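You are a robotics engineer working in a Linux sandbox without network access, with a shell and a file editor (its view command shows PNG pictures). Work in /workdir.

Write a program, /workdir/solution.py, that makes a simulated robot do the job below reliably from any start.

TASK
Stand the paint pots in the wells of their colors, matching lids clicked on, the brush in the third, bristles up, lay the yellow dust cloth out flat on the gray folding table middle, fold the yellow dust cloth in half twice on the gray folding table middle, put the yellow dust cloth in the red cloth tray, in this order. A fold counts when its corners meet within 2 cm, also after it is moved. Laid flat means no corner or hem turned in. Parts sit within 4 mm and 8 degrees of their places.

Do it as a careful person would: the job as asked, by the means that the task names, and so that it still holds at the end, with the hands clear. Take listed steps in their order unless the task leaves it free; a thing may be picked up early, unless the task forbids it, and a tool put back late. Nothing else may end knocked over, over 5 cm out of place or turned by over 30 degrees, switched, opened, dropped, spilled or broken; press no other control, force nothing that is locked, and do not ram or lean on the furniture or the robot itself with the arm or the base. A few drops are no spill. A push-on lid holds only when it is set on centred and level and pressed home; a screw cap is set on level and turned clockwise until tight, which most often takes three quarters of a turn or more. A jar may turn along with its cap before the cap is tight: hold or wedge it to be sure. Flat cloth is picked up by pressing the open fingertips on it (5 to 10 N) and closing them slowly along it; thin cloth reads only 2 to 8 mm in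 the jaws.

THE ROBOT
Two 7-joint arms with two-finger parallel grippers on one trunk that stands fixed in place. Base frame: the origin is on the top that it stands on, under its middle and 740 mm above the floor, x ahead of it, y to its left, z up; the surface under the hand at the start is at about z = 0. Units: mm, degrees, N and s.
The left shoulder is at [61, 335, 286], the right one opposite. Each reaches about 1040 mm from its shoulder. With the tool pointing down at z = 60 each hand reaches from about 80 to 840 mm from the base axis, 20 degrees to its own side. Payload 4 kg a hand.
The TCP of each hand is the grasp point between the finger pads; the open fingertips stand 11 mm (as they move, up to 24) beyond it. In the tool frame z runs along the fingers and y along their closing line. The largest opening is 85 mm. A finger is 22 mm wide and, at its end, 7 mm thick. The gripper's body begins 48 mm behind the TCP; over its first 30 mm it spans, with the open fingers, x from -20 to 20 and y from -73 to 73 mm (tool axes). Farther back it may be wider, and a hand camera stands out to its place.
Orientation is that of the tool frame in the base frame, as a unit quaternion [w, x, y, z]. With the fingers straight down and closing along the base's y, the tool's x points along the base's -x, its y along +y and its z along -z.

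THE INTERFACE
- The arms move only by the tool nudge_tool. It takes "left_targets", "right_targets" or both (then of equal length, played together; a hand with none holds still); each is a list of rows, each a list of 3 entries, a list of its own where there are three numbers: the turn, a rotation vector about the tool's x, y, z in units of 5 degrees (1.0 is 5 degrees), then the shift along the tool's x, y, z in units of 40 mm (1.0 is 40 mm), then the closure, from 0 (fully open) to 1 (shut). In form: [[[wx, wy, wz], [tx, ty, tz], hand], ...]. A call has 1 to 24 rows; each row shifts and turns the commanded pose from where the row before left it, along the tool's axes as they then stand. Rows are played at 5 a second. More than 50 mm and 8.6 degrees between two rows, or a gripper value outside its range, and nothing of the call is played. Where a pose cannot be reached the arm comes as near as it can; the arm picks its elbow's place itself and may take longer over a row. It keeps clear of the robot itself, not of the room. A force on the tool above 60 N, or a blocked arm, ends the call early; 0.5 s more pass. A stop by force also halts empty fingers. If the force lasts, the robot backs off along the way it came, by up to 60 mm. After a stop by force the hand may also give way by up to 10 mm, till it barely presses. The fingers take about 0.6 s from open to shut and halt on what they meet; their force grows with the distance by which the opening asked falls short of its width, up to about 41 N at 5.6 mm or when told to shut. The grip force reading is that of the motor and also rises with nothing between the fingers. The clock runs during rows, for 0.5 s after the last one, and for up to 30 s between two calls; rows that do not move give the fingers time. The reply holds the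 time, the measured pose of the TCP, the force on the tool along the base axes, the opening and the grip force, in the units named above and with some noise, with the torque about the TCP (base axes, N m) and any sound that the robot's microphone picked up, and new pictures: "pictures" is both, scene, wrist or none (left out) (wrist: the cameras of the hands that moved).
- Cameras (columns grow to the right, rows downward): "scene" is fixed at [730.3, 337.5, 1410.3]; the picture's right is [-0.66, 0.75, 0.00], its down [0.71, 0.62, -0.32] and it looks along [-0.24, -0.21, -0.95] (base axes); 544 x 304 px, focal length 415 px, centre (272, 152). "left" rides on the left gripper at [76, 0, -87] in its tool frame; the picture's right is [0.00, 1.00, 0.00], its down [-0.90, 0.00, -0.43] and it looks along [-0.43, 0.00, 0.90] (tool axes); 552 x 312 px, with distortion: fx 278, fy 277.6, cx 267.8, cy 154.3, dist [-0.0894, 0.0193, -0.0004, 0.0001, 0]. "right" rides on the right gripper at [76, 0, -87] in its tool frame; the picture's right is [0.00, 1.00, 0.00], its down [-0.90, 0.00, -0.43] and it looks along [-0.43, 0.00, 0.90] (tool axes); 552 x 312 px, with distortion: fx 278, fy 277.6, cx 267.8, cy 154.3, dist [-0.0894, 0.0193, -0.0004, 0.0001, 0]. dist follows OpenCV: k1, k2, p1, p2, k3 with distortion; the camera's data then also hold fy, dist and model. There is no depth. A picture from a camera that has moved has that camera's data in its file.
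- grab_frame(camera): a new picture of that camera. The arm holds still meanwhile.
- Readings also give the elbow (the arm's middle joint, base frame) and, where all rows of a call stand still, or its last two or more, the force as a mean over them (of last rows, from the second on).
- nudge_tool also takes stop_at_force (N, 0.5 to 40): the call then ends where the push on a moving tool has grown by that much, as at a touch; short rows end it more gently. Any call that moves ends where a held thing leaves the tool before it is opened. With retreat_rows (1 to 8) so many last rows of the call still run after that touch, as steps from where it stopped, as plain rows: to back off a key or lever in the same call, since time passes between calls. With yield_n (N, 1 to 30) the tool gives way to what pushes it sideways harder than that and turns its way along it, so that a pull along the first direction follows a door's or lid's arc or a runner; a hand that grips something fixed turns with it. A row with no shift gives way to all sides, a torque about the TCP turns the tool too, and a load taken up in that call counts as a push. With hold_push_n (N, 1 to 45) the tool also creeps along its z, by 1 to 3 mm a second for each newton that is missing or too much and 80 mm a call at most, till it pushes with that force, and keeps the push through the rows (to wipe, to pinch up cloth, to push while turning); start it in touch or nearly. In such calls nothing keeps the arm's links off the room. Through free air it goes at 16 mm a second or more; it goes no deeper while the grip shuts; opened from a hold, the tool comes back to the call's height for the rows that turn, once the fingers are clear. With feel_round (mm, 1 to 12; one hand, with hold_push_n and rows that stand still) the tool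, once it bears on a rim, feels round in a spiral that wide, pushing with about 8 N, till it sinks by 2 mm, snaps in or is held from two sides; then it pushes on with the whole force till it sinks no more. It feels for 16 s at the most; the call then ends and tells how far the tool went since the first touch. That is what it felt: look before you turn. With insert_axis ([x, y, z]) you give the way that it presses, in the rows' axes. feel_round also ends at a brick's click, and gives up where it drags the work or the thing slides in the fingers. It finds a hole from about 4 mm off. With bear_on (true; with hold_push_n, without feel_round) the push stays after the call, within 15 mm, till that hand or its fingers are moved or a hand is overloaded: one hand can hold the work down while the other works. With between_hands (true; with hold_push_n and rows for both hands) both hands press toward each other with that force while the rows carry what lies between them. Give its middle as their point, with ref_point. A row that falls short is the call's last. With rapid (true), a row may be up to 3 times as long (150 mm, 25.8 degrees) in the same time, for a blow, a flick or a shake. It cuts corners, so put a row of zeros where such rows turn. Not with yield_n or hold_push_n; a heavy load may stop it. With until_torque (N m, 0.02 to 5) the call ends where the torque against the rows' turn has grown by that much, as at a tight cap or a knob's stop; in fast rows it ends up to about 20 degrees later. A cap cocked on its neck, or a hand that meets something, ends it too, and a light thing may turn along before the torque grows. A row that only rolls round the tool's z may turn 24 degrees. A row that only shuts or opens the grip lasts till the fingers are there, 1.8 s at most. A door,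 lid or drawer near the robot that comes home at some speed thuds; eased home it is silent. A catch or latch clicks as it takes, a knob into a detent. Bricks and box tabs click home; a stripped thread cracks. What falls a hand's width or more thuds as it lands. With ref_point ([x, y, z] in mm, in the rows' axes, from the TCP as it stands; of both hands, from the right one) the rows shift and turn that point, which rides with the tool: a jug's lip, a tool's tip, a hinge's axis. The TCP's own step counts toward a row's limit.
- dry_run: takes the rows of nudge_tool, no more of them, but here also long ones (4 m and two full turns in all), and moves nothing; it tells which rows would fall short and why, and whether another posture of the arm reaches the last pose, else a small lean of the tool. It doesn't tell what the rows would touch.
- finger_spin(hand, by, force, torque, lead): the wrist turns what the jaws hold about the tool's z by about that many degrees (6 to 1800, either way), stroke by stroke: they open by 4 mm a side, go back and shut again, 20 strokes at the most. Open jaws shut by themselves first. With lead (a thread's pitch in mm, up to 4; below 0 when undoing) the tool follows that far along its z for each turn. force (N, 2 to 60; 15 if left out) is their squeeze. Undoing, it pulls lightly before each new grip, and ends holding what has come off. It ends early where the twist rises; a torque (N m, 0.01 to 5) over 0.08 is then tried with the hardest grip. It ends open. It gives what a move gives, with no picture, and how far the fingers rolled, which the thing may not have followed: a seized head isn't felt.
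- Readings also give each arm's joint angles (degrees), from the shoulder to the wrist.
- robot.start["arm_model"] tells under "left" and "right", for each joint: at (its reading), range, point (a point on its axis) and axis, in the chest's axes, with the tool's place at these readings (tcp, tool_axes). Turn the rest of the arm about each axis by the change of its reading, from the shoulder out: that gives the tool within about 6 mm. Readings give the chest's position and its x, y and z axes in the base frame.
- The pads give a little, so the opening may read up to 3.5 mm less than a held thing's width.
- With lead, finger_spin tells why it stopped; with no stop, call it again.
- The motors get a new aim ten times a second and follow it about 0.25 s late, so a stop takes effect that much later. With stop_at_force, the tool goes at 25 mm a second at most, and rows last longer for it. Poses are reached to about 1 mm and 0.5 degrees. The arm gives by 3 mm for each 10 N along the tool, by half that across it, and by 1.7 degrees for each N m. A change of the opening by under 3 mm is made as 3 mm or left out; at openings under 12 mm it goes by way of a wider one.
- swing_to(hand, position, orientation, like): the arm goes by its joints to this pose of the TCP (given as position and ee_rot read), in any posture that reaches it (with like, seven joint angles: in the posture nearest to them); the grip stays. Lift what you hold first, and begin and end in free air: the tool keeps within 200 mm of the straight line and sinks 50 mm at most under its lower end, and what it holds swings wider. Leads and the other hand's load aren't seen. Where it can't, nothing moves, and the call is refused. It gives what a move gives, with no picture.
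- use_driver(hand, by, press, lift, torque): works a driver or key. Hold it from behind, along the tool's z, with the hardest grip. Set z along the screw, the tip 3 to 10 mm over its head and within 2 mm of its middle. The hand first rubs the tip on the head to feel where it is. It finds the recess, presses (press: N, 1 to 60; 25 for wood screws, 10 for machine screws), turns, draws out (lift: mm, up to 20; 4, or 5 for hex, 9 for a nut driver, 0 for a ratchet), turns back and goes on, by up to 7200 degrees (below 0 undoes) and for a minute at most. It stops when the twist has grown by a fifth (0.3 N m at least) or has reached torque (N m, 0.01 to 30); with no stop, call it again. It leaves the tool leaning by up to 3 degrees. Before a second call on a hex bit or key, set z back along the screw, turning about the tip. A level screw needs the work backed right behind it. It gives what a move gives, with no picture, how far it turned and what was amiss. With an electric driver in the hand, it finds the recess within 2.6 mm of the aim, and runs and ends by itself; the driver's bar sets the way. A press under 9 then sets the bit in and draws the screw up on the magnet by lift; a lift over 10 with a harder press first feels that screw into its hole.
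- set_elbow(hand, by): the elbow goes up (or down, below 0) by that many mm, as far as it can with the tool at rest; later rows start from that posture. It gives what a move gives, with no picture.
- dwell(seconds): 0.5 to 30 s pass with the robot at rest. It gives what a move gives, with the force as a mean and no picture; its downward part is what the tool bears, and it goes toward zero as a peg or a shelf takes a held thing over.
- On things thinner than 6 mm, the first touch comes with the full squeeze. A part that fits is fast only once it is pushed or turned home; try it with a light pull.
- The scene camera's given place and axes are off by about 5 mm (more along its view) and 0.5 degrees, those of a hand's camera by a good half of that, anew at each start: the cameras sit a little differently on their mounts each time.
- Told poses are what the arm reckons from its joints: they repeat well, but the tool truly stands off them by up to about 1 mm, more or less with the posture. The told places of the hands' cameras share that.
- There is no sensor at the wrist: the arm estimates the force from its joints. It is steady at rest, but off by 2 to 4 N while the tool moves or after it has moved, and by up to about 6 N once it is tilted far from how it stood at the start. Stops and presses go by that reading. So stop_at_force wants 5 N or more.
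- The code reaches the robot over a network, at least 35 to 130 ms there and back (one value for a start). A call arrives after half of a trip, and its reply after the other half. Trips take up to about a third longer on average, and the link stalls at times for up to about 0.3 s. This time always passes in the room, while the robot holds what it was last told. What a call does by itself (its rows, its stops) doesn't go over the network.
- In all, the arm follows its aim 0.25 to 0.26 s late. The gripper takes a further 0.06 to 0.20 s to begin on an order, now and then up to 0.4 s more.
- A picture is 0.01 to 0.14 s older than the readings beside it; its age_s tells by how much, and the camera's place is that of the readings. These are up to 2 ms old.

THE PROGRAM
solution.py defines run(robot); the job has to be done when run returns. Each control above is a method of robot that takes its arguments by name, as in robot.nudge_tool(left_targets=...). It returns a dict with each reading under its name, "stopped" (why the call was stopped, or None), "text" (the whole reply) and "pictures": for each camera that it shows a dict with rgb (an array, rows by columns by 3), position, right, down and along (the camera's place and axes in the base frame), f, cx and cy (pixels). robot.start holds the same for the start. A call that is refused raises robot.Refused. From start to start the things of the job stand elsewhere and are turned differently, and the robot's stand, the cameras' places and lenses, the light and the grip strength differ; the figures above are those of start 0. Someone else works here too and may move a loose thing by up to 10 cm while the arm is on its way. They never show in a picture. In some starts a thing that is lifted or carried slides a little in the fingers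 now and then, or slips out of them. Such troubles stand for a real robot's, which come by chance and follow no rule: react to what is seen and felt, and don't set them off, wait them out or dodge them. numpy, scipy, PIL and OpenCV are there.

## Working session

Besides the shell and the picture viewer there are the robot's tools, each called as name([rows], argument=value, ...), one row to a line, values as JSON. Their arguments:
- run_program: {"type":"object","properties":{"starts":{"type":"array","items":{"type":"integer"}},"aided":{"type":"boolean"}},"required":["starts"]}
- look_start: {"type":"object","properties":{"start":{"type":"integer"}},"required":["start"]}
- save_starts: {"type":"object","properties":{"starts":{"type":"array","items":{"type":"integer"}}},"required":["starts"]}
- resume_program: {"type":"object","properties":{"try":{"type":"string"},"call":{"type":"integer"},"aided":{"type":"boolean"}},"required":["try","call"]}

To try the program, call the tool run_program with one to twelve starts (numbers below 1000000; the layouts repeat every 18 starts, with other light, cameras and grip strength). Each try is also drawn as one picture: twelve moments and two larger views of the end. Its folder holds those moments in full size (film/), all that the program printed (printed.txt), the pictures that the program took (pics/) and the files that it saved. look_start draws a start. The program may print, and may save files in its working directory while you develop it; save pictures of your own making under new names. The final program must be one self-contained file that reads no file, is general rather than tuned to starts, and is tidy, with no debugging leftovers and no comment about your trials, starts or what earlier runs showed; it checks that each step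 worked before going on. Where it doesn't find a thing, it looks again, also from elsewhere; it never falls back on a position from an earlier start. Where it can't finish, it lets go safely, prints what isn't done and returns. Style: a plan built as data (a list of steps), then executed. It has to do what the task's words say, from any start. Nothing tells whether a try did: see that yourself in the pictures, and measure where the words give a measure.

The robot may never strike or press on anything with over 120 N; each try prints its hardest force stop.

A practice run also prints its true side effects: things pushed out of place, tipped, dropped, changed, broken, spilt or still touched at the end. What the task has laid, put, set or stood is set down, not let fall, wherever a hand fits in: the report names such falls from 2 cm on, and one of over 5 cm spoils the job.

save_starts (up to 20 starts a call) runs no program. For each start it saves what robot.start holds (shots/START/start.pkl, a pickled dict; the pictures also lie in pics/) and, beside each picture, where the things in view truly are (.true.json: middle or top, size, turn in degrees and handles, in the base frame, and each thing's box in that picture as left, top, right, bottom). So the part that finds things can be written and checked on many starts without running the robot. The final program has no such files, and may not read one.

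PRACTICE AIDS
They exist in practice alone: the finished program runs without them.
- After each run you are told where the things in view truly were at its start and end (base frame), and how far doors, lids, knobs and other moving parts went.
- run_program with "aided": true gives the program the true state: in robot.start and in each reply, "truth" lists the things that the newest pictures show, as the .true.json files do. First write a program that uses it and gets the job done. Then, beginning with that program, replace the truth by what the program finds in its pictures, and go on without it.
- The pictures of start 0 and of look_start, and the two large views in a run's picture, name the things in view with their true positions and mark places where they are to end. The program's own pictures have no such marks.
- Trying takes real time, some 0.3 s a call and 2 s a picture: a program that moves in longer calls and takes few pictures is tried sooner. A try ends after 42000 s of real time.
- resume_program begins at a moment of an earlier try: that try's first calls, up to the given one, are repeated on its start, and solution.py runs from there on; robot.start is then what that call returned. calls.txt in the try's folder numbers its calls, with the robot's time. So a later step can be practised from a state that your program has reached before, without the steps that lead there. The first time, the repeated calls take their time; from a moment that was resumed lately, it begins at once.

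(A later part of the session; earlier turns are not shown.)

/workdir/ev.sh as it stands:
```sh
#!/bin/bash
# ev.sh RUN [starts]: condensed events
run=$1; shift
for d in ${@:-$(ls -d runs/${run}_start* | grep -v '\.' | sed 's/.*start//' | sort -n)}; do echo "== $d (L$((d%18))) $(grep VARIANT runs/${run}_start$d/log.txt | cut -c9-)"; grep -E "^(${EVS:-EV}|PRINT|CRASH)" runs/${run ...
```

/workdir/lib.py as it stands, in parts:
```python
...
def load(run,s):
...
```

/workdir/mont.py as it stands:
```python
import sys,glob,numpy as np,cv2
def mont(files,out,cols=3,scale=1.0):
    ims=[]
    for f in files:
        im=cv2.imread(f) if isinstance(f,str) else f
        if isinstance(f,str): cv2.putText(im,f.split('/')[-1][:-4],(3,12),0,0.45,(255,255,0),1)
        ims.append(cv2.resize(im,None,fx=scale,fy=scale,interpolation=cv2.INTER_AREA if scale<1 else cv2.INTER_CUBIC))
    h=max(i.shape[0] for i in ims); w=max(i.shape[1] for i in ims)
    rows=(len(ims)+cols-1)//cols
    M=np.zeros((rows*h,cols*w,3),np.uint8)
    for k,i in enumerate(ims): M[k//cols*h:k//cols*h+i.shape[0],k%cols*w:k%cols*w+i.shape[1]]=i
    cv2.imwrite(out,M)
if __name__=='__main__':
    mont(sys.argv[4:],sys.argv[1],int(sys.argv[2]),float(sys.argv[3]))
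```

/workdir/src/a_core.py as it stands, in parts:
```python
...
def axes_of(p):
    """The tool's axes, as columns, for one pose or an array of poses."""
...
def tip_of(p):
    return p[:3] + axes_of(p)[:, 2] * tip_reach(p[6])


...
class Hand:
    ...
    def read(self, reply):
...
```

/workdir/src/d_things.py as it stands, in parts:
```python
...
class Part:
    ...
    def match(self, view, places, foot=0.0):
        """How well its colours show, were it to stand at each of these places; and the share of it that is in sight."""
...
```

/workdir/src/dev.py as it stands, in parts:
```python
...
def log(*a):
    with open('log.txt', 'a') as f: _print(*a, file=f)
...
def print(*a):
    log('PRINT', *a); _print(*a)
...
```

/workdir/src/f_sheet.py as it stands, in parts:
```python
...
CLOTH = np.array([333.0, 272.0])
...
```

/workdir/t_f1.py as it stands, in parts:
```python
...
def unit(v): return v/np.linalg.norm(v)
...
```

```bash
cd /workdir; cat t_f2.py; cat lib.py; cat ev2.sh; python3 t_f2.py 025 026 | head -70
```

```text
"""t_f2.py RUN... : offsets inner-outer at both ends (outward along, toward crease) before pinch, after pinch, after landing"""
import sys,re,glob,ast
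import numpy as np
def unit(v): return v/np.linalg.norm(v)
for run in sys.argv[1:]:
  for d in sorted(glob.glob(f'runs/{run}_start*')):
    L=open(d+'/log.txt').read().split('\n'); shots={}
    for l in L:
        m=re.match(r'SHOT (\d+) (.*) CLOTH (\[\[.*\]\])',l)
        if m: shots[int(m[1])]=(m[2],np.array(ast.literal_eval(m[3]),float))
    for l in L:
        m=re.search(r'glide (\[.*?\]) \| n(\d+).*SPREAD (\d+) T(\[.*?\])',l)
        if not m: continue
        n=int(m[2]); top=ast.literal_eval(m[4]); pairs=[(0,3),(1,2)]
        pairs=[(a,b) if a in top else (b,a) for a,b in pairs]   # (outer, inner)
        C=shots[n][1]
        pairs.sort(key=lambda p:C[list(p),2].sum())  # bottom flap first
        k=max(i for i in shots if i<n and shots[i][0].startswith(('look','shoot<look','see')) or i<n and 'see' in shots[i][0])
        out=[]
        for j in (k,n-1):
            P=shots[j][1][:,:2]; u=unit(P[list(pairs[0])].mean(0)-P[list(pairs[1])].mean(0))
            # toward the crease: chirality from the numbering
            w=np.array([-u[1],u[0]]); 
            import pickle
            out.append((P,u,w))
        import lib
        S=lib.load(run,d.split('start')[-1]); cen=np.array(S[k]['truth']['yellow dust cloth']['centre'][:2])
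        sg=np.sign((cen-out[0][0].mean(0))@out[0][2]); txt=''
        for j,(P,u,w) in zip((k,n-1),out):
            P=np.array(S[j]['truth']['yellow dust cloth']['own_corners'])[:,:2]
            txt+=' | '+' '.join(f'({(P[i]-P[o])@u*s:5.1f},{(P[i]-P[o])@w*sg:5.1f})' for (o,i),s in zip(pairs,(1,-1)))
        print(d[5:],m[1],txt,'->',m[3],l.split('IB')[-1],pairs)
import glob,pickle,numpy as np,cv2
from mont import mont
exec(''.join(open(f).read() for f in sorted(glob.glob('/workdir/src/[a-z]_*.py'))))
np.set_printoptions(precision=2,suppress=True,linewidth=200)
STARTS=(12,28,48,46,84,64,120,138,156,174,192,210)
def shots(run,s): return pickle.load(open(f'/workdir/runs/{run}_start{s}/shots.pkl','rb'))
def gray_of(S):
    sh=S[0]; v=View(sh['pic'],85,np.zeros(6),np.ones(3)); g,_,ok=v.plan(0,(500,340),140,5); return np.median(sample(v.rgb,v.pixels(np.dstack([g,0*g[...,0]])))[ok],0)
def view_of(sh,gray,mount=np.zeros(6)): return View(sh['pic'],sh['opening'][sh['camera']],mount,gray)
def canvas(v,k=2,gain=110): return cv2.resize(np.clip(v.light[...,::-1]*gain,0,255).astype('u1'),None,fx=k,fy=k,interpolation=cv2.INTER_CUBIC)
def dots(im,px,col=(255,0,0),k=2,r=1):
    for p in np.reshape(px,(-1,2)): cv2.circle(im,tuple(np.round(((p+.5)*k-.5)*16).astype(int).tolist()),r*16,col,-1,cv2.LINE_AA,4)
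def all_parts(): return [Pot('green paint pot','green'),Pot('cream paint pot','cream'),Lid('green pot lid','green'),Lid('cream pot lid','cream'),Brush('stubby touch-up brush','handle')]
def layout(n):
    import json; T={}
    for f in glob.glob(f'/workdir/shots/{n%18}/**/*.true.json',recursive=True):
        d=json.load(open(f)); d=d if isinstance(d,list) else d.get('things',d)
        for t in d: T[t['name']]=t
    return T
def sheet_img(sh,label='',half=230,res=1.15,C=None,extra=None):
    c=sh.centre; g=np.arange(-half,half,res); X,Y=np.meshgrid(c[0]-g,c[1]-g,indexing='ij'); v=sh.view
    im=np.clip(sample(v.light,v.pixels(np.dstack([X,Y,0*X+2])))[...,::-1]*140,0,255).astype('u1').copy()
    to=lambda p:(int(round((c[1]-p[1]+half)/res)),int(round((c[0]-p[0]+half)/res)))
    for p in sh.outline[::5]: cv2.circle(im,to(p),0,(0,0,255),-1)
    for k,p in enumerate(C if C is not None else []): cv2.circle(im,to(p),2,(255,0,0),-1); cv2.putText(im,str(k),to(np.array(p[:2])+(-12,0)),0,.4,(255,255,255))
    cv2.putText(im,label,(3,12),0,.45,(255,255,0),1)
    return im,to
def load(run,s):
    out=[]
    with open(f'/workdir/runs/{run}_start{s}/shots.pk','rb') as f:
        while True:
            try: out.append(pickle.load(f))
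            except EOFError: break
    for sh in out:
        if sh['gray'] is None and len(out)>1: sh['gray']=out[1]['gray']
    return out
def seen(sh): return View(sh['pic'],sh['opening'][sh['camera']],sh['mount'],sh['gray'])
def starts_of(run): return sorted(int(d.split('start')[1]) for d in glob.glob(f'/workdir/runs/{run}_start*') if d.split('start')[1].isdigit())
#!/bin/bash
run=$1; shift
./ev.sh $run "$@" | grep -vE "^[0-9]+ (glide|pat|put_back) *(\[[0-9., ]*\] \| .* 03:[0-9]{3}.*)?$" | sed -E 's/ open [0-9.]+ top/ t/; s/ cost / $/; s/ span / s/; s/ worst / w/' | awk '/ pinch /{sub(/ \|.*/,"")} {print}'
025_start69 [3.5, 3.5]  | (  1.3,  1.8) ( -2.2,  2.3) | ( -3.6, -1.7) (  9.6, 10.9) -> 33  [[10,-5],[-2,0],[23,-21]] [(3, 0), (2, 1)]
026_start55 [3.7, 5.9]  | (  5.6, -1.6) ( -1.2, -0.7) | ( 12.4, -0.5) (  3.5,  2.3) -> 27  [[26,-8],[15,-16],[17,-16]] [(1, 2), (0, 3)]
026_start56 [3.7, 3.2]  | ( -3.8,  3.3) ( -1.6, 12.9) | ( 11.9, 10.9) (  6.0, 10.7) -> 36  [[26,-24],[12,-23],[17,-30]] [(0, 3), (1, 2)]
026_start73 [4.1, 4.1]  | (  2.1,  3.6) ( -7.7,  3.7) | (  8.5,  2.8) ( -5.7,  2.8) -> 38  [[35,-16],[12,-11],[13,-18]] [(3, 0), (2, 1)]
026_start75 [4.9, 3.5]  | ( -5.7,  2.8) (  4.3,  1.4) | (  1.1,  7.1) (  7.8,  0.4) -> 21  [[7,-5],[-14,-9],[-2,-6]] [(2, 1), (3, 0)]
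026_start76 [3.8, 4.5]  | (-14.3,  0.0) ( -5.0, 70.5) | ( -6.7,  0.1) ( 10.6, 68.1) -> 24  [[6,-4],[-11,12],[-4,-5]] [(1, 2), (0, 3)]
026_start80 [4.4, 4.8]  | (  0.8,  2.1) ( -4.2, -1.5) | (  0.7, -0.7) ( -0.7, -0.7) -> 16  [[11,-2],[-5,-1],[-4,-1]] [(3, 0), (2, 1)]
026_start88 [3.6, 4.4]  | (-17.6, 19.3) (  4.8,  1.3) | (-13.6, 19.9) ( 10.9,  1.7) -> 31  [[23,-20],[18,-8],[7,-24]] [(0, 3), (1, 2)]
```

```bash
cd /workdir; grep "^EV\|^PRINT" runs/026_start80/log.txt | grep -v "EV taut" | cut -c1-200; echo; grep "^EV\|^PRINT" runs/026_start68/log.txt | grep -v "EV taut" | cut -c1-200
```

```text
PRINT green pot: the green pot slipped from the fingers
EV 182 see [247,141,243,195] w73 c117 | n37 open 0.28 top 62 z [1,3,2,1] 03:118 12:138 01:152 23:209 02:155 13:262
EV 202 pinch [2.4 2.4] rl o40 2@34 3@33 span 243 cost 10 at [230 100] c-45 | n39 open 0.25 top 59 z [1,3,9,14] 03:102 12:120 01:152 23:174 02:130 13:243
EV 219 glide [2.4, 2.0] | n40 open 0.75 top 59 z [1,1,24,15] 03:285 12:290 01:239 23:214 02:374 13:357
EV 235 see [336,207,322,239] w4 c11 | n41 open 0.81 top 31 z [1,1,1,2] 03:320 12:329 01:241 23:219
EV 261 pinch [2.  2.4] lr o40 0@36 1@34 span 243 cost 12 at [250  70] c90 | n43 open 0.79 top 40 z [10,8,1,2] 03:279 12:285 01:231 23:225 02:368 13:357
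EV 281 glide [2.0, 2.4] | n44 open 0.89 top 42 z [21,21,1,2] 03:286 12:294 01:274 23:274
EV 300 see [334,273,319,273] w2 c7 | n46 open 0.99 top 13 z [1,1,1,2] 03:322 12:334 01:271 23:275
EV 322 pinch [2.4 2.4] rl o40 2@32 3@33 span 243 cost 10 at [230 100] c-45 | n48 open 0.87 top 40 z [1,1,14,8] 03:287 12:298 01:271 23:278
EV 341 glide [2.4, 2.4] | n49 open 0.89 top 43 z [1,1,22,17] 03:295 12:296 01:270 23:279
EV 359 see [330,277,329,272] w3 c5 | n51 open 1.0 top 7 z [1,1,1,1] 03:332 12:334 01:270 23:279
EV 404 smooth_corners  
EV 417 see [331,277,329,272] w2 c3 | n53 open 1.0 top 6 z [1,1,1,1] 03:334 12:336 01:273 23:278
EV 441 pinch F1 [2.7 2. ] lr o54  span 244 cost 16 at [200 100] c45 
EV 441 wings [[[146,147],[141,142]],[[146,146],[131,131]]] | n55 open 0.86 top 40 z [1,1,1,1] 03:277 12:292 01:274 23:276 
EV 451 glide [2.7, 2.0] | n56 open 0.51 top 31 z [1,1,3,3] 03:5 12:5
EV 464 see [281,169,279,163] w1 c7 | n57 open 0.52 top 19 z [1,1,3,3] 03:5 12:5
EV 501 press_side  
EV 509 see [278,166,278,164] w1 c3 | n58 open 0.52 top 10 z [1,1,2,3] 03:3 12:5
EV 534 pinch F2 [4.4 5.1] lr o85  span 133 cost 9 at [200 100] c-45 
EV 534 wings [[[101,102],[100,101]],[[101,102],[100,102]]] | n60 open 0.37 top 57 z [1,1,3,3] 03:2 12:2 
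EV 542 glide [4.4, 4.8] | n61 open 0.24 top 45 z [1,2,4,6] SPREAD 16 T[2, 3] OB,IT,OT-IB [[11,-2],[-5,-1],[-4,-1]]
EV 557 see [168,143,167,142] w2 c5 | n63 open 0.27 top 18 z [1,2,4,6] SPREAD 16 T[2, 3] OB,IT,OT-IB [[11,-2],[-5,-1],[-3,-1]]
EV 580 press_side  
EV 585 see [170,144,166,141] w1 c4 | n65 open 0.27 top 23 z [1,2,4,7] SPREAD 17 T[2, 3] OB,IT,OT-IB [[11,-3],[-5,-1],[3,-1]]
EV 604 drag  
EV 613 see [166,141,171,148] w1 c4 | n67 open 0.27 top 22 z [1,2,4,6] SPREAD 16 T[2, 3]
EV left the tool drag<g<slide_to_edge
EV 624 drag  
EV 628 see [164,142,171,148] w1 c4 | n68 open 0.27 top 22 z [-1,-2,1,5] SPREAD 16 T[2, 3]
EV stow [70.4]  | n69 open 0.27 top 22 z [-1,-2,1,5] SPREAD 16 T[2, 3]
EV stow [4.1]  | n70 open 0.27 top 22 z [10,12,14,14] SPREAD 16 T[2, 3]
EV stow [3.7]  | n71 open 0.1 top 255 z [248,253,255,253] SPREAD 16 T[2, 3]
EV stow [3.7]  | n72 open 0.26 top 34 z [27,32,34,32] SPREAD 17 T[2, 3]
EV stow [32.3]  | n73 open 0.26 top 37 z [27,35,36,37] SPREAD 16 T[2, 3]
EV stow [32.3]  | n74 open 0.27 top 17 z [5,6,8,10] SPREAD 13 T[2, 3]
EV 663 see [167,144,167,138] w1 c5 | n75 open 0.27 top 17 z [5,6,8,10] SPREAD 13 T[2, 3]
PRINT all done

EV 170 see [175,188,250,98] w31 c40 | n34 open 0.29 top 71 z [1,14,12,1] 03:181 12:176 01:127 23:185 02:183 13:277
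EV left the tool rise_to<pinch<g
EV 187 pinch [0.  4.3] rl o40 3@33 0@49 span 191 cost 14 at [230  70] c-45 | n36 open 0.31 top 66 z [4,1,2,2] 03:204 12:136 01:143 23:192 02:201 13:267
EV 192 put_back  
EV 202 see [206,162,222,142] w42 c42 | n37 open 0.36 top 52 z [1,1,6,3] 03:211 12:152 01:157 23:202 02:227 13:277
EV 230 pinch [2.7 2.4] rl o40 2@34 3@35 span 225 cost 10 at [230 100] c-45 | n39 open 0.34 top 53 z [1,1,11,9] 03:189 12:169 01:157 23:174 02:228 13:258
EV 249 glide [2.7, 2.4] | n40 open 0.9 top 50 z [1,1,23,20] 03:298 12:324 01:269 23:236
EV 266 see [331,272,331,269] w4 c4 | n41 open 0.99 top 9 z [1,1,1,1] 03:335 12:333 01:269 23:268
EV 309 smooth_corners  
EV 321 see [331,272,331,270] w3 c4 | n43 open 1.0 top 7 z [1,1,1,2] 03:335 12:333 01:271 23:270
EV 343 pinch F1 [2.7 2.4] lr o54  span 241 cost 8 at [240 130] c45 
EV 343 wings [[[136,139],[142,143]],[[140,142],[145,146]]] | n45 open 0.86 top 40 z [1,1,1,2] 03:293 12:276 01:273 23:274 
EV 352 glide [2.7, 2.4] | n46 open 0.51 top 32 z [1,1,3,3] 03:12 12:10
EV 366 see [284,172,276,166] w1 c7 | n47 open 0.53 top 16 z [1,1,3,3] 03:12 12:10
EV 405 press_side  
EV 415 see [283,172,277,164] w1 c6 | n48 open 0.53 top 14 z [1,1,3,3] 03:12 12:10
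PRINT press the crease: the first fold is not true
EV 424 see [282,170,277,164] w1 c7 | n50 open 0.53 top 14 z [1,1,3,3] 03:12 12:10
EV 446 pinch [2.4] r o35 1@134 span 0 cost 0 at [260 100] c-105 | n51 open 0.48 top 39 z [2,1,1,1] 03:34 12:16
EV 458 glide [2.4] | n52 open 0.39 top 41 z [6,1,1,1] 01:46
EV 477 see [345,134,275,125] w32 c49 | n53 open 0.41 top 32 z [10,1,1,1] 01:38
EV 498 pinch [2.4 1.9] lr o40 1@32 2@26 span 304 cost 24 at [250 130] c120 | n55 open 0.36 top 46 z [28,1,1,1] 01:33
EV 518 glide [1.6, 1.9] | n56 open 0.63 top 45 z [6,3,1,7] 03:273 12:331 01:250 23:124 02:374 13:210
EV 534 see [389,46,337,269] w41 c41 | n57 open 0.65 top 26 z [1,3,1,10] 03:308 12:336 01:262 23:126 02:406 13:212
EV 559 pinch [3.2 2.4] rl o40 3@7 1@32 span 191 cost 8 at [230  70] c-45 | n59 open 0.56 top 44 z [7,9,8,40] 03:293 12:308 01:229 23:120 02:401 13:205
EV 577 glide [2.7, 2.4] | n60 open 0.54 top 43 z [10,22,41,42] 03:300 12:306 01:236 23:85 02:356 13:221
EV 594 see [323,131,313,275] w15 c15 | n62 open 0.68 top 26 z [11,2,1,8] 03:318 12:314 01:274 23:104 02:414 13:221
EV 618 pinch [2.4 2.4] lr o40 1@34 0@35 span 225 cost 8 at [250 100] c75 | n64 open 0.61 top 40 z [12,7,1,8] 03:275 12:312 01:235 23:113 02:381 13:211
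EV 632 glide [2.4, 2.4] | n65 open 0.88 top 46 z [28,17,1,1] 03:296 12:304 01:238 23:271
EV 652 see [326,272,314,272] w4 c10 | n67 open 0.97 top 11 z [4,3,1,1] 03:325 12:321 01:269 23:271
EV 684 smooth_corners  
EV 691 see [330,272,317,272] w4 c9 | n69 open 0.98 top 9 z [4,3,1,1] 03:332 12:326 01:269 23:272
EV 712 pinch F1 [2.4 2.7] rl o54  span 242 cost 6 at [240 100] c-30 
EV 712 wings [[[140,140],[130,131]],[[134,138],[144,145]]] | n71 open 0.84 top 40 z [4,3,1,1] 03:273 12:279 01:275 23:274 
EV 721 glide [2.4, 2.7] | n72 open 0.51 top 30 z [2,1,1,1] 03:26 12:32
EV 731 see [300,165,281,166] w21 c23 | n73 open 0.53 top 23 z [2,1,1,1] 03:25 12:32
PRINT fold the cloth in half: the first fold is not true
EV 739 see [300,164,279,165] w21 c23 | n75 open 0.53 top 23 z [2,1,1,1] 03:25 12:32
EV 753 pinch [1.9] r o35 3@128 span 0 cost 1 at [240 100] c90 | n76 open 0.48 top 42 z [3,1,1,3] 03:19 12:54
EV 765 glide [1.9] | n77 open 0.5 top 44 z [7,1,1,1] 03:224 12:273 01:74 23:162 02:224 13:296
EV 783 see [311,223,313,126] w22 c27 | n78 open 0.58 top 31 z [1,1,1,1] 03:226 12:287 01:73 23:185 02:238 13:299
EV 798 pinch [2.7 4.9] rl o40 2@34 0@55 span 191 cost 9 at [230  70] c-45 | n80 open 0.5 top 45 z [1,1,13,1] 03:218 12:280 01:75 23:166 02:228 13:292
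EV CAP
```

```bash
cd /workdir; grep -n -A3 "press<pinch" runs/026_start80/log.txt | tail -12 | cut -c1-220; for r in 019 020 022 023 024 025; do echo $r; f=$(ls -d runs/${r}_start* | head -1); grep -h "^EV.*\(F2\|gather\|second\)" runs/${r}_start*/log.txt | head -3 | cut -c1-200; done
```

```text
388-     l 380.7 -64.4 24.0 -5.8 -0.1 0.0 41.1 | err -0.4 -0.7 -1.3 -0.0 | F -1.2 1.8 9.3 | T 0.04 -0.07 -0.26 | q 40 48 -17 93 19 42 -60
389-[321.2] slide_jaws<pinch<g rows 2 real 21 {'hold_push_n': 9} 
--
514:[432.4] press<pinch<g rows 4 real 13 {'hold_push_n': 9} 
515-     l 144.8 13.3 21.8 45.1 2.8 2.5 54.4 | err -0.9 -0.0 -1.9 0.4 | F -1.0 0.2 9.1 | T -0.03 0.27 -0.13 | q 85 35 10 127 -7 20 -115
516-     r 320.8 187.5 21.7 44.7 0.3 -0.0 54.7 | err 0.2 1.0 -1.3 -0.0 | F 0.8 -2.1 9.3 | T 0.11 -0.20 -0.07 | q 61 54 -3 77 4 50 -21
517-[439.1] slide_jaws<pinch<g rows 3 real 79 {'hold_push_n': 9} 
--
614:[522.0] press<pinch<g rows 4 real 10 {'hold_push_n': 14} 
615-     l 154.0 57.5 14.3 45.6 6.6 7.0 85.7 | err -0.3 -0.2 -1.2 -0.2 | F -2.9 1.5 11.8 | T -0.09 0.08 -0.15 | q 94 37 21 132 -14 19 -110
616-     r 244.6 151.8 13.7 46.1 -6.8 -6.9 85.7 | err -1.0 0.4 -1.8 0.3 | F 1.3 -0.4 14.7 | T 0.18 -0.15 -0.08 | q 59 55 -15 80 10 56 -29
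617-[533.3] slide_jaws<pinch<g rows 5 real 95 {'hold_push_n': 14} 
019
020
022
EV 337 gather [4.  3.6] rl ((76, 0),) cost 2 at [220 130] c-105 | n47 open 0.38 top 59 z [3,3,1,1] 03:2 12:14
EV 366 gather [12.1  4.3] lr ((46, 22), (68, 0)) cost 3 at [212 100] c-45 | n52 open 0.4 top 54 z [2,3,1,1] 03:10 12:5
EV 359 gather [3.4 3.4] lr ((76, 0),) cost 1 at [270 100] c-75 | n48 open 0.37 top 60 z [3,3,1,1] 03:3 12:14
023
EV 277 gather [6.5 2.8] lr o85 cost 1 at [250  20] c-75 | n28 open 0.37 top 58 z [2,3,1,1] 03:2 12:12
EV 330 gather [4.8 4. ] lr o85 cost 2 at [270  50] c-75 | n35 open 0.32 top 68 z [2,3,1,1] 03:5 12:17
EV 320 gather [4.5 3.8] lr o85 cost 0 at [252  50] c15 | n33 open 0.37 top 56 z [3,2,1,1] 03:5 12:9
024
EV 268 gather [5.9 3.9] lr o54 cost 5 at [192 160] c-45 | n23 open 0.44 top 42 z [2,3,1,1] 03:2 12:18
EV 227 gather [3.6 4.8] rl o85 cost 2 at [268  70] c60 | n20 open 0.37 top 57 z [2,3,1,1] 03:6 12:9
EV 227 gather [7.2 3.5] lr o54 cost 1 at [270 102] c-75 | n20 open 0.45 top 39 z [2,3,1,1] 03:4 12:5
025
EV 583 pinch F2 [2.5 3.2] rl o54  span 134 cost 2 at [240 130] c-105 
EV 651 pinch F2 [4.8 4.8] rl o54  span 133 cost 2 at [240 130] c-105 
EV 716 pinch F2 [6.5 3.2] rl o54  span 132 cost 2 at [240 130] c-105 
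```

```bash
cd /workdir; cat > t_f3.py <<'E'
"""t_f3.py RUN...: two-layer pinches: centre against each layer's middle, readings"""
import sys,re,glob,ast
import numpy as np, lib
from lib import tip_of, unit, axes_of
rows=[]
for run in sys.argv[1:]:
  for d in sorted(glob.glob(f'runs/{run}_start*')):
    try: L=open(d+'/log.txt').read().split('\n')
    except Exception: continue
    try: S=lib.load(run,d.split('start')[-1])
    except Exception: continue
    n=None
    for i,l in enumerate(L):
        m=re.match(r'SHOT (\d+) (.*) CLOTH',l)
        if m: n=int(m[1])
        if re.match(r'\[[\d.]+\] press<(pinch|gather|take|fold|exper)',l) and 'hold_push_n' in l and n is not None and L[i+2].startswith('     r'):
            C=np.array(S[n]['truth']['yellow dust cloth']['own_corners'])
            dd=lambda a,b:np.linalg.norm(C[a]-C[b])
            if not (dd(0,3)<30 and dd(1,2)<30 and dd(0,1)>200): continue
            P=[np.array([float(v) for v in L[i+k].split('|')[0].split()[1:]]) for k in (1,2)]
            force=re.search(r"hold_push_n': ([\d.]+)",l)[1]
            top,bot=((0,1),(3,2)) if C[[0,1],2].mean()>C[[2,3],2].mean() else ((3,2),(0,1))
            mid=C[:,:2].mean(0); T=[tip_of(p)[:2] for p in P]
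            o=int(np.argmin([np.linalg.norm(t-mid) for t in T])); c=1-o
            u=unit(C[[1,2],:2].mean(0)-C[[0,3],:2].mean(0)); w=np.array([-u[1],u[0]]); w*=np.sign((T[c]-T[o])@w)
            chir=np.sign(u[0]*w[1]-u[1]*w[0])
            # reading: next EV line
            ev=next((x for x in L[i:] if x.startswith('EV') and re.search(r'\[[\d. ]+\]',x)),'')
            r=re.search(r'\[([\d. ]+)\] ?([lr]{2})?',ev)
            vals=[float(v) for v in r[1].split()]; order=r[2] or '??'
            side='lr'[o]
            ro=vals[order.index(side)] if side in order and len(vals)==2 else vals[0]; rc=vals[1-order.index(side)] if side in order and len(vals)==2 else vals[-1]
            sp=next((x for x in L[i:] if x.startswith('EV') and ('SPREAD' in x or 'put_back' in x)),''); sp=re.search(r'SPREAD (\d+)',sp)
            a=lambda pair:((T[o]-C[list(pair),:2].mean(0))@u,(T[o]-C[list(pair),:2].mean(0))@w)
            ln=lambda pair:np.linalg.norm(C[pair[0]]-C[pair[1]])
            ang=np.degrees(np.arcsin(np.clip(axes_of(P[o])[:2,1]@w,-1,1)))
            print(f"{d[5:]:14s} o{P[o][6]:.0f} F{force:4s} top{top} chir{chir:+.0f} outer({a(top)[0]:5.1f},{a(top)[1]:5.1f}) inner({a(bot)[0]:5.1f},{a(bot)[1]:5.1f}) len {ln(top):.0f}/{ln(bot):.0f} crease {(T[c]-mid)@u:5.1f} open {ro:4.1f} crease {rc:4.1f} -> {sp[1] if sp else ''}")
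E
python3 t_f3.py 019 020 022 023 024 025 026 2>&1 | sort -k2,2 -s | cut -c1-170
```

```text
                            ~^^^
024_start20    o56 F20   top(0, 1) chir+1 outer(  8.4, 11.8) inner(  2.4,  8.9) len 273/279 crease   4.7 open  5.9 crease  3.9 -> 34
  File "/workdir/t_f3.py", line 30, in <module>
TypeError: 'NoneType' object is not subscriptable
Traceback (most recent call last):
```

```bash
cd /workdir; sed -i "s/            vals=\[float/            if not r: continue\n            vals=[float/; s/r=re.search(r'\\\\\[(\[\\\\d. \]+)/r=re.search(r'\\\\[([\\\\d., ]+)/; s/r\[1\].split()\]/r[1].replace(',',' ').split()]/" t_f3.py; grep -n "r=re.search\|vals=" t_f3.py; python3 t_f3.py 019 020 022 023 024 025 026 2>&1 | sort -k2,2 -s | cut -c1-170
```

```text
29:            r=re.search(r'\[([\d., ]+)\] ?([lr]{2})?',ev)
31:            vals=[float(v) for v in r[1].replace(',',' ').split()]; order=r[2] or '??'
025_start70    o55 F18   top(3, 2) chir-1 outer( -4.1, 18.9) inner(  2.7, 18.0) len 275/273 crease   1.5 open  2.4 crease  3.6 -> 
025_start77    o55 F18   top(0, 1) chir+1 outer(  4.6, 15.8) inner( -2.0, 13.9) len 268/271 crease   0.2 open  3.8 crease  4.5 -> 
024_start20    o56 F20   top(0, 1) chir+1 outer(  8.4, 11.8) inner(  2.4,  8.9) len 273/279 crease   4.7 open  5.9 crease  3.9 -> 34
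024_start30    o56 F20   top(0, 1) chir+1 outer(  0.2, 13.1) inner( -0.3, 13.0) len 273/277 crease   0.6 open  7.2 crease  3.5 -> 15
024_start46    o56 F20   top(0, 1) chir+1 outer(  0.1, 14.3) inner( -0.5, 14.7) len 271/277 crease   0.5 open  5.3 crease  6.0 -> 15
025_start62    o56 F18   top(3, 2) chir-1 outer( -2.5, 18.7) inner(  3.9, 19.4) len 273/276 crease   2.1 open  4.7 crease  3.7 -> 
025_start62    o56 F18   top(3, 2) chir-1 outer( -1.6, 19.5) inner(  0.5, 18.8) len 261/275 crease   0.8 open  4.7 crease  4.0 -> 
025_start62    o56 F18   top(3, 2) chir-1 outer(  9.3, 24.6) inner( -0.1, 18.4) len 244/273 crease   4.2 open 12.4 crease  4.0 -> 
025_start77    o56 F18   top(0, 1) chir+1 outer( -0.6, 17.5) inner(  1.5, 15.9) len 278/273 crease  -1.6 open  2.4 crease  3.5 -> 
025_start77    o56 F18   top(0, 1) chir+1 outer( -0.2, 19.0) inner( -3.2, 17.1) len 261/259 crease   0.2 open  3.1 crease  3.8 -> 
026_start73    o86 F14   top(3, 2) chir-1 outer( -1.5, 16.9) inner(  3.4, 13.3) len 278/272 crease   0.1 open  4.1 crease  4.1 -> 38
026_start80    o86 F14   top(3, 2) chir-1 outer( -1.8, 18.0) inner(  0.7, 17.7) len 277/273 crease  -1.1 open  4.4 crease  5.1 -> 16
```

```bash
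cd /workdir; python3 - <<'E'
s=open('t_f3.py').read()
s=s.replace("L[i+2].startswith('     r')","L[i+2][:6] in ('     r','     l')").replace("side='lr'[o]","side=L[i+1+o][5]")
open('t_f3.py','w').write(s)
E
python3 t_f3.py 019 020 022 023 024 025 026 2>&1 | sort -k2,2 -s | cut -c1-170
```

```text
025_start65    o54 F18   top(3, 2) chir-1 outer(  3.5, 16.8) inner(  1.1, 14.1) len 271/271 crease  -2.1 open  4.7 crease  5.9 -> 
025_start54    o55 F18   top(0, 1) chir+1 outer( -0.6, 16.2) inner( -4.6, 14.5) len 278/270 crease   0.7 open  2.5 crease  3.2 -> 
025_start54    o55 F18   top(0, 1) chir+1 outer( -3.1, 18.3) inner(  0.3, 16.1) len 267/268 crease   0.8 open  4.8 crease  4.8 -> 
025_start54    o55 F18   top(0, 1) chir+1 outer( -2.5, 17.9) inner( -3.5, 17.3) len 267/257 crease   0.3 open  6.5 crease  3.2 -> 
025_start57    o55 F18   top(0, 1) chir+1 outer( -1.1, 15.6) inner( -2.9, 14.4) len 274/276 crease  -1.0 open  2.7 crease  3.1 -> 
025_start57    o55 F18   top(0, 1) chir+1 outer( -2.7, 16.3) inner(  1.8, 17.5) len 271/271 crease   0.8 open  4.4 crease  6.3 -> 
025_start65    o55 F18   top(3, 2) chir-1 outer(  1.4, 16.6) inner(  5.4, 14.9) len 277/274 crease  -0.3 open  2.8 crease  3.1 -> 
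025_start69    o55 F18   top(3, 2) chir-1 outer( -0.8, 21.5) inner(  1.0, 19.4) len 269/268 crease  -0.4 open  3.9 crease  3.5 -> 33
025_start70    o55 F18   top(3, 2) chir-1 outer( -4.1, 18.9) inner(  2.7, 18.0) len 275/273 crease   1.5 open  2.4 crease  3.6 -> 
025_start77    o55 F18   top(0, 1) chir+1 outer(  4.6, 15.8) inner( -2.0, 13.9) len 268/271 crease   0.2 open  3.8 crease  4.5 -> 
025_start81    o55 F18   top(3, 2) chir-1 outer(  1.2, 17.7) inner(  3.6, 11.2) len 276/273 crease   1.1 open  2.8 crease  3.9 -> 
025_start81    o55 F18   top(3, 2) chir-1 outer(  2.0, 18.7) inner( -2.5, 15.2) len 270/267 crease   0.8 open  3.2 crease  3.9 -> 
024_start20    o56 F20   top(0, 1) chir+1 outer(  8.4, 11.8) inner(  2.4,  8.9) len 273/279 crease   4.7 open  5.9 crease  3.9 -> 34
024_start30    o56 F20   top(0, 1) chir+1 outer(  0.2, 13.1) inner( -0.3, 13.0) len 273/277 crease   0.6 open  7.2 crease  3.5 -> 15
024_start46    o56 F20   top(0, 1) chir+1 outer(  0.1, 14.3) inner( -0.5, 14.7) len 271/277 crease   0.5 open  5.3 crease  6.0 -> 15
025_start62    o56 F18   top(3, 2) chir-1 outer( -2.5, 18.7) inner(  3.9, 19.4) len 273/276 crease   2.1 open  4.7 crease  3.7 -> 
025_start62    o56 F18   top(3, 2) chir-1 outer( -1.6, 19.5) inner(  0.5, 18.8) len 261/275 crease   0.8 open  4.7 crease  4.0 -> 
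025_start62    o56 F18   top(3, 2) chir-1 outer(  9.3, 24.6) inner( -0.1, 18.4) len 244/273 crease   4.2 open 12.4 crease  4.0 -> 
025_start65    o56 F18   top(3, 2) chir-1 outer(  6.8, 19.0) inner(  1.3, 13.7) len 258/271 crease  -1.6 open  3.7 crease  3.1 -> 
025_start67    o56 F18   top(3, 2) chir-1 outer(  0.9, 17.7) inner( 10.3,  4.0) len 276/257 crease   8.0 open  6.7 crease  2.4 -> 
025_start69    o56 F18   top(3, 2) chir-1 outer( -1.1, 22.6) inner(  6.2, 21.4) len 276/274 crease   3.5 open  2.7 crease  3.5 -> 
025_start77    o56 F18   top(0, 1) chir+1 outer( -0.6, 17.5) inner(  1.5, 15.9) len 278/273 crease  -1.6 open  2.4 crease  3.5 -> 
025_start77    o56 F18   top(0, 1) chir+1 outer( -0.2, 19.0) inner( -3.2, 17.1) len 261/259 crease   0.2 open  3.1 crease  3.8 -> 
025_start81    o56 F18   top(3, 2) chir-1 outer(  2.0, 16.1) inner( -4.5, 16.8) len 271/256 crease   0.6 open  2.3 crease  3.9 -> 
026_start71    o85 F14   top(0, 1) chir+1 outer( -2.2, 18.8) inner( -1.6, 16.8) len 278/276 crease  -0.1 open  5.3 crease  3.1 -> 
024_start28    o86 F14   top(0, 1) chir+1 outer(  0.1, 15.8) inner( -1.9, 15.3) len 271/276 crease   0.5 open  3.6 crease  4.8 -> 16
024_start35    o86 F14   top(0, 1) chir+1 outer( -2.4, 14.7) inner( -1.6, 15.4) len 273/278 crease   2.5 open  4.9 crease  6.8 -> 18
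026_start55    o86 F14   top(0, 1) chir+1 outer(  3.9, 17.7) inner(  0.5, 18.8) len 273/277 crease   6.2 open  3.7 crease  5.9 -> 27
026_start56    o86 F14   top(0, 1) chir+1 outer( -0.8, 18.4) inner( -2.0, 10.3) len 276/270 crease   3.8 open  3.7 crease  3.2 -> 36
026_start73    o86 F14   top(3, 2) chir-1 outer( -1.5, 16.9) inner(  3.4, 13.3) len 278/272 crease   0.1 open  4.1 crease  4.1 -> 38
026_start75    o86 F14   top(3, 2) chir-1 outer( -0.3, 16.2) inner(  4.6, 14.1) len 275/274 crease   0.1 open  4.9 crease  3.5 -> 21
026_start80    o86 F14   top(3, 2) chir-1 outer( -1.8, 18.0) inner(  0.7, 17.7) len 277/273 crease  -1.1 open  4.4 crease  5.1 -> 16
026_start88    o86 F14   top(0, 1) chir+1 outer(  0.4, 15.6) inner(-10.8,  5.3) len 273/261 crease  -6.4 open  3.6 crease  4.8 -> 31
024_start48    o87 F22   top(0, 1) chir+1 outer( -0.8, 15.2) inner( -3.0, 15.7) len 273/278 crease   3.8 open 74.0 crease 76.8 -> 
```

```bash
cd /workdir; cat t_f1.py; python3 t_f1.py 019 020 022 023 024 025 026 | cut -c1-200
```

```text
"""t_f1.py RUN... : flat state and result of every first fold"""
import sys,re,glob,ast
import numpy as np, lib
def unit(v): return v/np.linalg.norm(v)
for run in sys.argv[1:]:
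  for d in sorted(glob.glob(f'runs/{run}_start*')):
    S=lib.load(run,d.split('start')[-1]); T=[(s['n'],s['tag'],s['truth'].get('yellow dust cloth')) for s in S]; T=[t for t in T if t[2]]
    for i in range(1,len(T)):
        c=T[i][2]; C=np.array(c['own_corners'])
        half=lambda C:max(np.linalg.norm(C[0]-C[3]),np.linalg.norm(C[1]-C[2]))<40 and np.linalg.norm(C[0]-C[1])>240
        if half(C) and not half(np.array(T[i-1][2]['own_corners'])):
            j=max([k for k in range(i) if T[k][2]['lies_open']>.96],default=None)
            if j is None or i-j>5: continue
            F=np.array(T[j][2]['own_corners'])[:,:2]; n=lambda a,b:np.linalg.norm(F[a]-F[b])
            u=unit(F[1]-F[0]+F[2]-F[3]); w=unit(F[3]-F[0]+F[2]-F[1]); shear=(u@w)*333
            k=i+1 if i+1<len(T) and half(np.array(T[i+1][2]['own_corners'])) else i
            C=np.array(T[k][2]['own_corners']); U=unit((C[1]-C[0]+C[2]-C[3])[:2]); W=np.array([-U[1],U[0]]); W*=np.sign((C[:,:2].mean(0)-np.array(T[k][2]['centre'][:2]))@W)
            a,b=(C[3]-C[0])[:2],(C[2]-C[1])[:2]
            print(f"{d[5:]:13} n{T[j][0]:3} flat 01 {n(0,1):.0f} 23 {n(2,3):.0f} 03 {n(0,3):.0f} 12 {n(1,2):.0f} shear {shear:5.1f} top {T[j][2]['top_z']:2.0f} | top layer {'01' if C[:2,2].sum()>C[2:,2].sum() else '23'} skew {(a+b)@U/2:5.1f} 23-01 {(b-a)@U:5.1f} (flat {n(2,3)-n(0,1):5.1f}) out 3-0 {a@W:5.1f} 2-1 {b@W:5.1f}")
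019_start12   n 15 flat 01 273 23 279 03 331 12 335 shear  -2.8 top  8 | top layer 01 skew   1.0 23-01   6.0 (flat   5.9) out 3-0  -2.0 2-1  -4.0
019_start24   n 11 flat 01 271 23 275 03 336 12 330 shear   4.0 top  6 | top layer 23 skew   5.1 23-01   5.1 (flat   4.2) out 3-0  10.0 2-1   6.2
019_start28   n 11 flat 01 269 23 266 03 337 12 332 shear   1.0 top 17 | top layer 01 skew  20.8 23-01   7.8 (flat  -3.6) out 3-0  33.9 2-1  -4.2
019_start42   n 11 flat 01 272 23 265 03 337 12 331 shear   2.0 top 17 | top layer 23 skew -21.0 23-01   2.7 (flat  -6.6) out 3-0  -8.1 2-1  34.8
019_start46   n 11 flat 01 271 23 274 03 334 12 331 shear   2.9 top  8 | top layer 01 skew   0.5 23-01   7.8 (flat   3.5) out 3-0  -1.2 2-1   0.9
019_start48   n 15 flat 01 273 23 276 03 332 12 333 shear  -3.6 top  7 | top layer 23 skew   2.8 23-01   2.8 (flat   3.0) out 3-0   5.7 2-1  -1.4
019_start6    n 11 flat 01 272 23 275 03 336 12 326 shear   3.5 top 12 | top layer 01 skew   4.1 23-01   5.5 (flat   3.3) out 3-0  -0.4 2-1  -1.8
019_start64   n 11 flat 01 269 23 273 03 336 12 331 shear   1.3 top  6 | top layer 01 skew  17.8 23-01   6.0 (flat   3.5) out 3-0  20.9 2-1  -3.4
019_start66   n 11 flat 01 272 23 273 03 334 12 329 shear  -0.1 top  8 | top layer 01 skew  -0.7 23-01   3.4 (flat   0.7) out 3-0  -1.4 2-1  -0.3
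019_start82   n 11 flat 01 269 23 272 03 337 12 332 shear  -0.3 top  7 | top layer 01 skew  -1.0 23-01   6.9 (flat   2.9) out 3-0  -0.7 2-1   1.3
019_start84   n 11 flat 01 271 23 273 03 331 12 330 shear   0.1 top  7 | top layer 01 skew   0.7 23-01   3.9 (flat   2.1) out 3-0  -0.7 2-1  -1.7
020_start36   n 56 flat 01 275 23 273 03 332 12 337 shear  -2.0 top  7 | top layer 01 skew  16.8 23-01   3.2 (flat  -2.1) out 3-0  18.8 2-1  -4.8
020_start36   n 78 flat 01 273 23 276 03 332 12 337 shear   3.7 top  6 | top layer 01 skew   3.8 23-01   3.3 (flat   2.8) out 3-0  -6.9 2-1  -2.6
020_start37   n 38 flat 01 270 23 272 03 334 12 332 shear   1.8 top  9 | top layer 01 skew  18.2 23-01   2.8 (flat   2.1) out 3-0  19.2 2-1  -0.3
020_start39   n 42 flat 01 273 23 274 03 335 12 336 shear   4.5 top  7 | top layer 01 skew   5.0 23-01  -2.0 (flat   1.0) out 3-0  -4.0 2-1  -3.0
020_start43   n 43 flat 01 269 23 272 03 330 12 333 shear  -2.8 top 12 | top layer 01 skew  -0.5 23-01   6.1 (flat   3.4) out 3-0  -6.0 2-1  -1.5
020_start43   n 76 flat 01 275 23 269 03 333 12 338 shear  -3.8 top 11 | top layer 01 skew  -2.4 23-01   2.7 (flat  -6.4) out 3-0  -2.5 2-1  -1.7
020_start44   n 48 flat 01 276 23 276 03 335 12 336 shear   0.8 top  6 | top layer 01 skew   2.0 23-01   2.0 (flat   0.0) out 3-0  -1.0 2-1  -1.0
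020_start50   n 80 flat 01 277 23 273 03 334 12 335 shear   2.1 top  7 | top layer 01 skew   7.0 23-01   0.0 (flat  -4.0) out 3-0  -1.0 2-1  -3.0
020_start53   n 55 flat 01 272 23 275 03 333 12 333 shear   6.2 top  7 | top layer 01 skew   4.1 23-01   4.9 (flat   2.8) out 3-0  -1.5 2-1   1.4
020_start59   n 56 flat 01 277 23 275 03 336 12 336 shear   0.3 top  7 | top layer 01 skew   0.9 23-01   2.1 (flat  -1.9) out 3-0  -2.2 2-1  -4.6
020_start59   n 76 flat 01 277 23 273 03 335 12 336 shear   0.4 top  7 | top layer 01 skew   2.5 23-01   1.0 (flat  -3.9) out 3-0  -0.0 2-1  -4.0
022_start19   n 38 flat 01 269 23 274 03 334 12 332 shear   3.3 top  6 | top layer 01 skew   3.2 23-01   4.4 (flat   4.9) out 3-0  -0.3 2-1   0.7
022_start19   n 60 flat 01 274 23 276 03 331 12 336 shear   6.8 top 10 | top layer 01 skew   7.7 23-01  -0.5 (flat   2.1) out 3-0  -1.0 2-1  -7.1
022_start20   n 39 flat 01 271 23 276 03 335 12 329 shear  -0.5 top  8 | top layer 01 skew   2.7 23-01   5.8 (flat   5.0) out 3-0  -1.0 2-1  -2.4
022_start28   n 38 flat 01 269 23 277 03 335 12 332 shear   3.9 top  7 | top layer 01 skew   5.1 23-01   5.8 (flat   7.7) out 3-0   0.4 2-1  -1.1
022_start35   n 39 flat 01 271 23 273 03 335 12 332 shear   0.8 top  6 | top layer 01 skew   3.3 23-01   4.1 (flat   1.5) out 3-0  -3.4 2-1  -3.4
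022_start38   n 40 flat 01 269 23 276 03 334 12 329 shear   1.2 top  7 | top layer 01 skew   7.4 23-01   4.1 (flat   7.0) out 3-0   0.8 2-1  -3.3
022_start38   n 70 flat 01 274 23 266 03 329 12 333 shear   3.7 top 15 | top layer 23 skew   1.7 23-01  -9.3 (flat  -7.8) out 3-0  -0.4 2-1   3.4
022_start45   n 42 flat 01 272 23 278 03 335 12 330 shear   2.4 top  7 | top layer 01 skew   1.3 23-01   8.1 (flat   5.9) out 3-0  -0.8 2-1  -0.7
022_start46   n 37 flat 01 269 23 277 03 336 12 331 shear   0.2 top  6 | top layer 01 skew  -0.1 23-01   7.1 (flat   7.8) out 3-0  -2.1 2-1   1.2
022_start48   n 39 flat 01 272 23 276 03 333 12 332 shear   0.6 top  6 | top layer 01 skew   0.7 23-01   4.4 (flat   4.2) out 3-0  -1.7 2-1  -0.8
022_start48   n 60 flat 01 274 23 272 03 334 12 334 shear  -0.4 top  7 | top layer 01 skew  -1.3 23-01  -1.5 (flat  -2.0) out 3-0  -1.9 2-1  -3.6
022_start50   n 45 flat 01 273 23 271 03 326 12 337 shear  -4.1 top 13 | top layer 01 skew   4.6 23-01   2.4 (flat  -2.1) out 3-0   1.2 2-1 -13.8
022_start53   n 43 flat 01 273 23 271 03 335 12 332 shear   2.1 top  6 | top layer 01 skew   1.3 23-01   2.2 (flat  -2.0) out 3-0   1.0 2-1   1.4
022_start53   n 69 flat 01 269 23 276 03 332 12 335 shear  -0.5 top  7 | top layer 01 skew   2.0 23-01   7.0 (flat   7.0) out 3-0  -1.7 2-1  -2.5
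022_start64   n 38 flat 01 267 23 277 03 336 12 333 shear   0.3 top  7 | top layer 01 skew  -0.1 23-01   7.1 (flat   9.9) out 3-0  -2.2 2-1   1.2
023_start36   n 25 flat 01 274 23 279 03 335 12 335 shear   1.8 top  6 | top layer 01 skew   3.4 23-01   4.8 (flat   4.2) out 3-0  -0.2 2-1  -1.5
023_start39   n 17 flat 01 271 23 278 03 335 12 331 shear   2.4 top  6 | top layer 01 skew   2.8 23-01   7.6 (flat   7.0) out 3-0  -1.7 2-1  -2.5
023_start41   n 21 flat 01 278 23 269 03 334 12 335 shear   2.5 top  9 | top layer 01 skew   3.0 23-01  -6.0 (flat  -9.9) out 3-0  -5.0 2-1  -5.0
023_start42   n 23 flat 01 270 23 276 03 335 12 331 shear   2.3 top  7 | top layer 01 skew   1.5 23-01   5.0 (flat   5.6) out 3-0  -2.0 2-1  -1.0
023_start44   n 23 flat 01 272 23 272 03 330 12 331 shear  -1.4 top  8 | top layer 01 skew   2.5 23-01   1.0 (flat  -0.8) out 3-0  -3.0 2-1  -5.0
023_start46   n 13 flat 01 269 23 274 03 336 12 331 shear   0.8 top  6 | top layer 01 skew   0.2 23-01   5.8 (flat   4.9) out 3-0  -2.4 2-1   0.2
023_start47   n 22 flat 01 274 23 278 03 331 12 335 shear  -7.4 top  8 | top layer 01 skew  -3.4 23-01   2.8 (flat   4.0) out 3-0   1.7 2-1  -3.4
023_start49   n 27 flat 01 278 23 269 03 332 12 337 shear  11.4 top 10 | top layer 01 skew  11.4 23-01 -13.1 (flat  -8.5) out 3-0 -21.9 2-1  -3.2
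024_start20   n 16 flat 01 271 23 277 03 335 12 332 shear   2.6 top  7 | top layer 01 skew   6.5 23-01   5.2 (flat   6.5) out 3-0  -0.9 2-1  -5.2
024_start27   n 22 flat 01 279 23 276 03 333 12 334 shear  -2.1 top  7 | top layer 01 skew  -0.8 23-01  -1.4 (flat  -3.1) out 3-0  -2.2 2-1  -2.6
024_start28   n 13 flat 01 270 23 275 03 335 12 332 shear   3.8 top  7 | top layer 01 skew   1.8 23-01   4.6 (flat   4.9) out 3-0  -1.9 2-1  -0.0
024_start30   n 13 flat 01 270 23 274 03 334 12 331 shear  -0.2 top  6 | top layer 01 skew   0.5 23-01   3.9 (flat   3.5) out 3-0  -1.7 2-1   1.4
024_start32   n 21 flat 01 272 23 278 03 333 12 333 shear   4.1 top  6 | top layer 01 skew   5.2 23-01   3.7 (flat   5.7) out 3-0  -2.9 2-1  -0.8
024_start35   n 13 flat 01 271 23 276 03 334 12 330 shear   1.5 top  6 | top layer 01 skew  -0.1 23-01   5.1 (flat   4.6) out 3-0  -2.4 2-1   1.4
024_start46   n 13 flat 01 269 23 274 03 334 12 332 shear   2.0 top  6 | top layer 01 skew   0.8 23-01   7.1 (flat   4.9) out 3-0  -2.4 2-1   0.9
024_start48   n 13 flat 01 271 23 277 03 332 12 330 shear   2.3 top  6 | top layer 01 skew   1.4 23-01   5.3 (flat   5.6) out 3-0  -0.7 2-1  -0.1
025_start54   n 54 flat 01 278 23 266 03 335 12 336 shear  -1.2 top 11 | top layer 01 skew   4.1 23-01  -5.7 (flat -12.0) out 3-0  -4.1 2-1  -6.2
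025_start57   n 60 flat 01 275 23 276 03 336 12 336 shear  -1.5 top  5 | top layer 01 skew   1.9 23-01   2.0 (flat   1.0) out 3-0   0.5 2-1  -3.0
025_start58   n 49 flat 01 272 23 275 03 338 12 332 shear   5.1 top  7 | top layer 23 skew   7.8 23-01  -2.8 (flat   3.5) out 3-0   4.9 2-1   2.1
025_start61   n 72 flat 01 277 23 264 03 321 12 335 shear  11.5 top 13 | top layer 01 skew  12.3 23-01 -13.5 (flat -12.7) out 3-0 -19.2 2-1  -3.1
025_start62   n 64 flat 01 275 23 276 03 336 12 334 shear  -1.4 top  7 | top layer 23 skew   6.7 23-01  -2.1 (flat   1.4) out 3-0   2.1 2-1  -4.2
025_start65   n 47 flat 01 273 23 278 03 334 12 337 shear  -3.8 top  6 | top layer 23 skew   5.0 23-01   3.7 (flat   5.0) out 3-0   7.4 2-1   1.8
025_start67   n 47 flat 01 277 23 271 03 335 12 335 shear   6.5 top  8 | top layer 01 skew  11.0 23-01  -2.0 (flat  -6.0) out 3-0   1.9 2-1  -3.1
025_start67   n 68 flat 01 257 23 276 03 328 12 320 shear  -0.3 top 13 | top layer 23 skew   9.4 23-01  18.7 (flat  19.1) out 3-0  10.3 2-1  17.0
025_start69   n 50 flat 01 271 23 279 03 332 12 335 shear  -0.5 top  7 | top layer 23 skew   8.1 23-01   4.3 (flat   7.8) out 3-0   5.7 2-1   0.1
025_start70   n 68 flat 01 272 23 277 03 335 12 336 shear   3.3 top  7 | top layer 23 skew   6.0 23-01   3.5 (flat   5.5) out 3-0   1.4 2-1   0.6
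025_start77   n 61 flat 01 279 23 270 03 337 12 334 shear  -1.4 top  6 | top layer 01 skew  -1.5 23-01  -5.5 (flat  -9.0) out 3-0  -1.9 2-1  -3.3
025_start78   n 61 flat 01 269 23 270 03 338 12 328 shear   2.2 top 17 | top layer 23 skew  16.0 23-01  11.1 (flat   1.8) out 3-0   3.9 2-1  11.4
025_start81   n 42 flat 01 272 23 277 03 336 12 330 shear   2.7 top  6 | top layer 23 skew   2.3 23-01   2.9 (flat   5.0) out 3-0   5.0 2-1  10.1
026_start55   n 48 flat 01 276 23 276 03 337 12 332 shear   4.3 top  5 | top layer 01 skew   3.9 23-01   3.4 (flat   0.7) out 3-0   0.5 2-1   1.7
026_start56   n 60 flat 01 277 23 269 03 332 12 335 shear  -2.6 top  8 | top layer 01 skew   1.9 23-01  -6.7 (flat  -8.1) out 3-0  -5.1 2-1 -17.4
026_start68   n 43 flat 01 271 23 270 03 335 12 333 shear   2.4 top  7 | top layer 23 skew   8.8 23-01   2.1 (flat  -2.0) out 3-0   9.2 2-1  -1.4
026_start68   n 69 flat 01 269 23 272 03 332 12 326 shear   1.4 top  9 | top layer 01 skew  23.4 23-01  -1.9 (flat   2.4) out 3-0   5.9 2-1 -22.8
026_start71   n 51 flat 01 278 23 274 03 335 12 333 shear   0.5 top  6 | top layer 01 skew  -0.4 23-01  -2.2 (flat  -3.6) out 3-0  -2.7 2-1  -2.6
026_start73   n 44 flat 01 273 23 279 03 335 12 333 shear   3.9 top  6 | top layer 23 skew   4.9 23-01   5.7 (flat   5.9) out 3-0   3.6 2-1   3.7
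026_start74   n 41 flat 01 272 23 272 03 335 12 331 shear   2.7 top  6 | top layer 23 skew   8.5 23-01   1.4 (flat  -0.7) out 3-0   2.2 2-1   3.6
026_start75   n 52 flat 01 272 23 273 03 334 12 332 shear   1.5 top  6 | top layer 23 skew   4.6 23-01   2.1 (flat   1.0) out 3-0   3.5 2-1   5.6
026_start80   n 53 flat 01 273 23 278 03 334 12 336 shear  -3.6 top  6 | top layer 23 skew   3.2 23-01   3.5 (flat   4.9) out 3-0   4.2 2-1   0.7
026_start88   n 53 flat 01 275 23 266 03 327 12 328 shear  11.8 top 10 | top layer 23 skew  11.1 23-01 -13.0 (flat  -8.5) out 3-0 -19.3 2-1  -2.3
```

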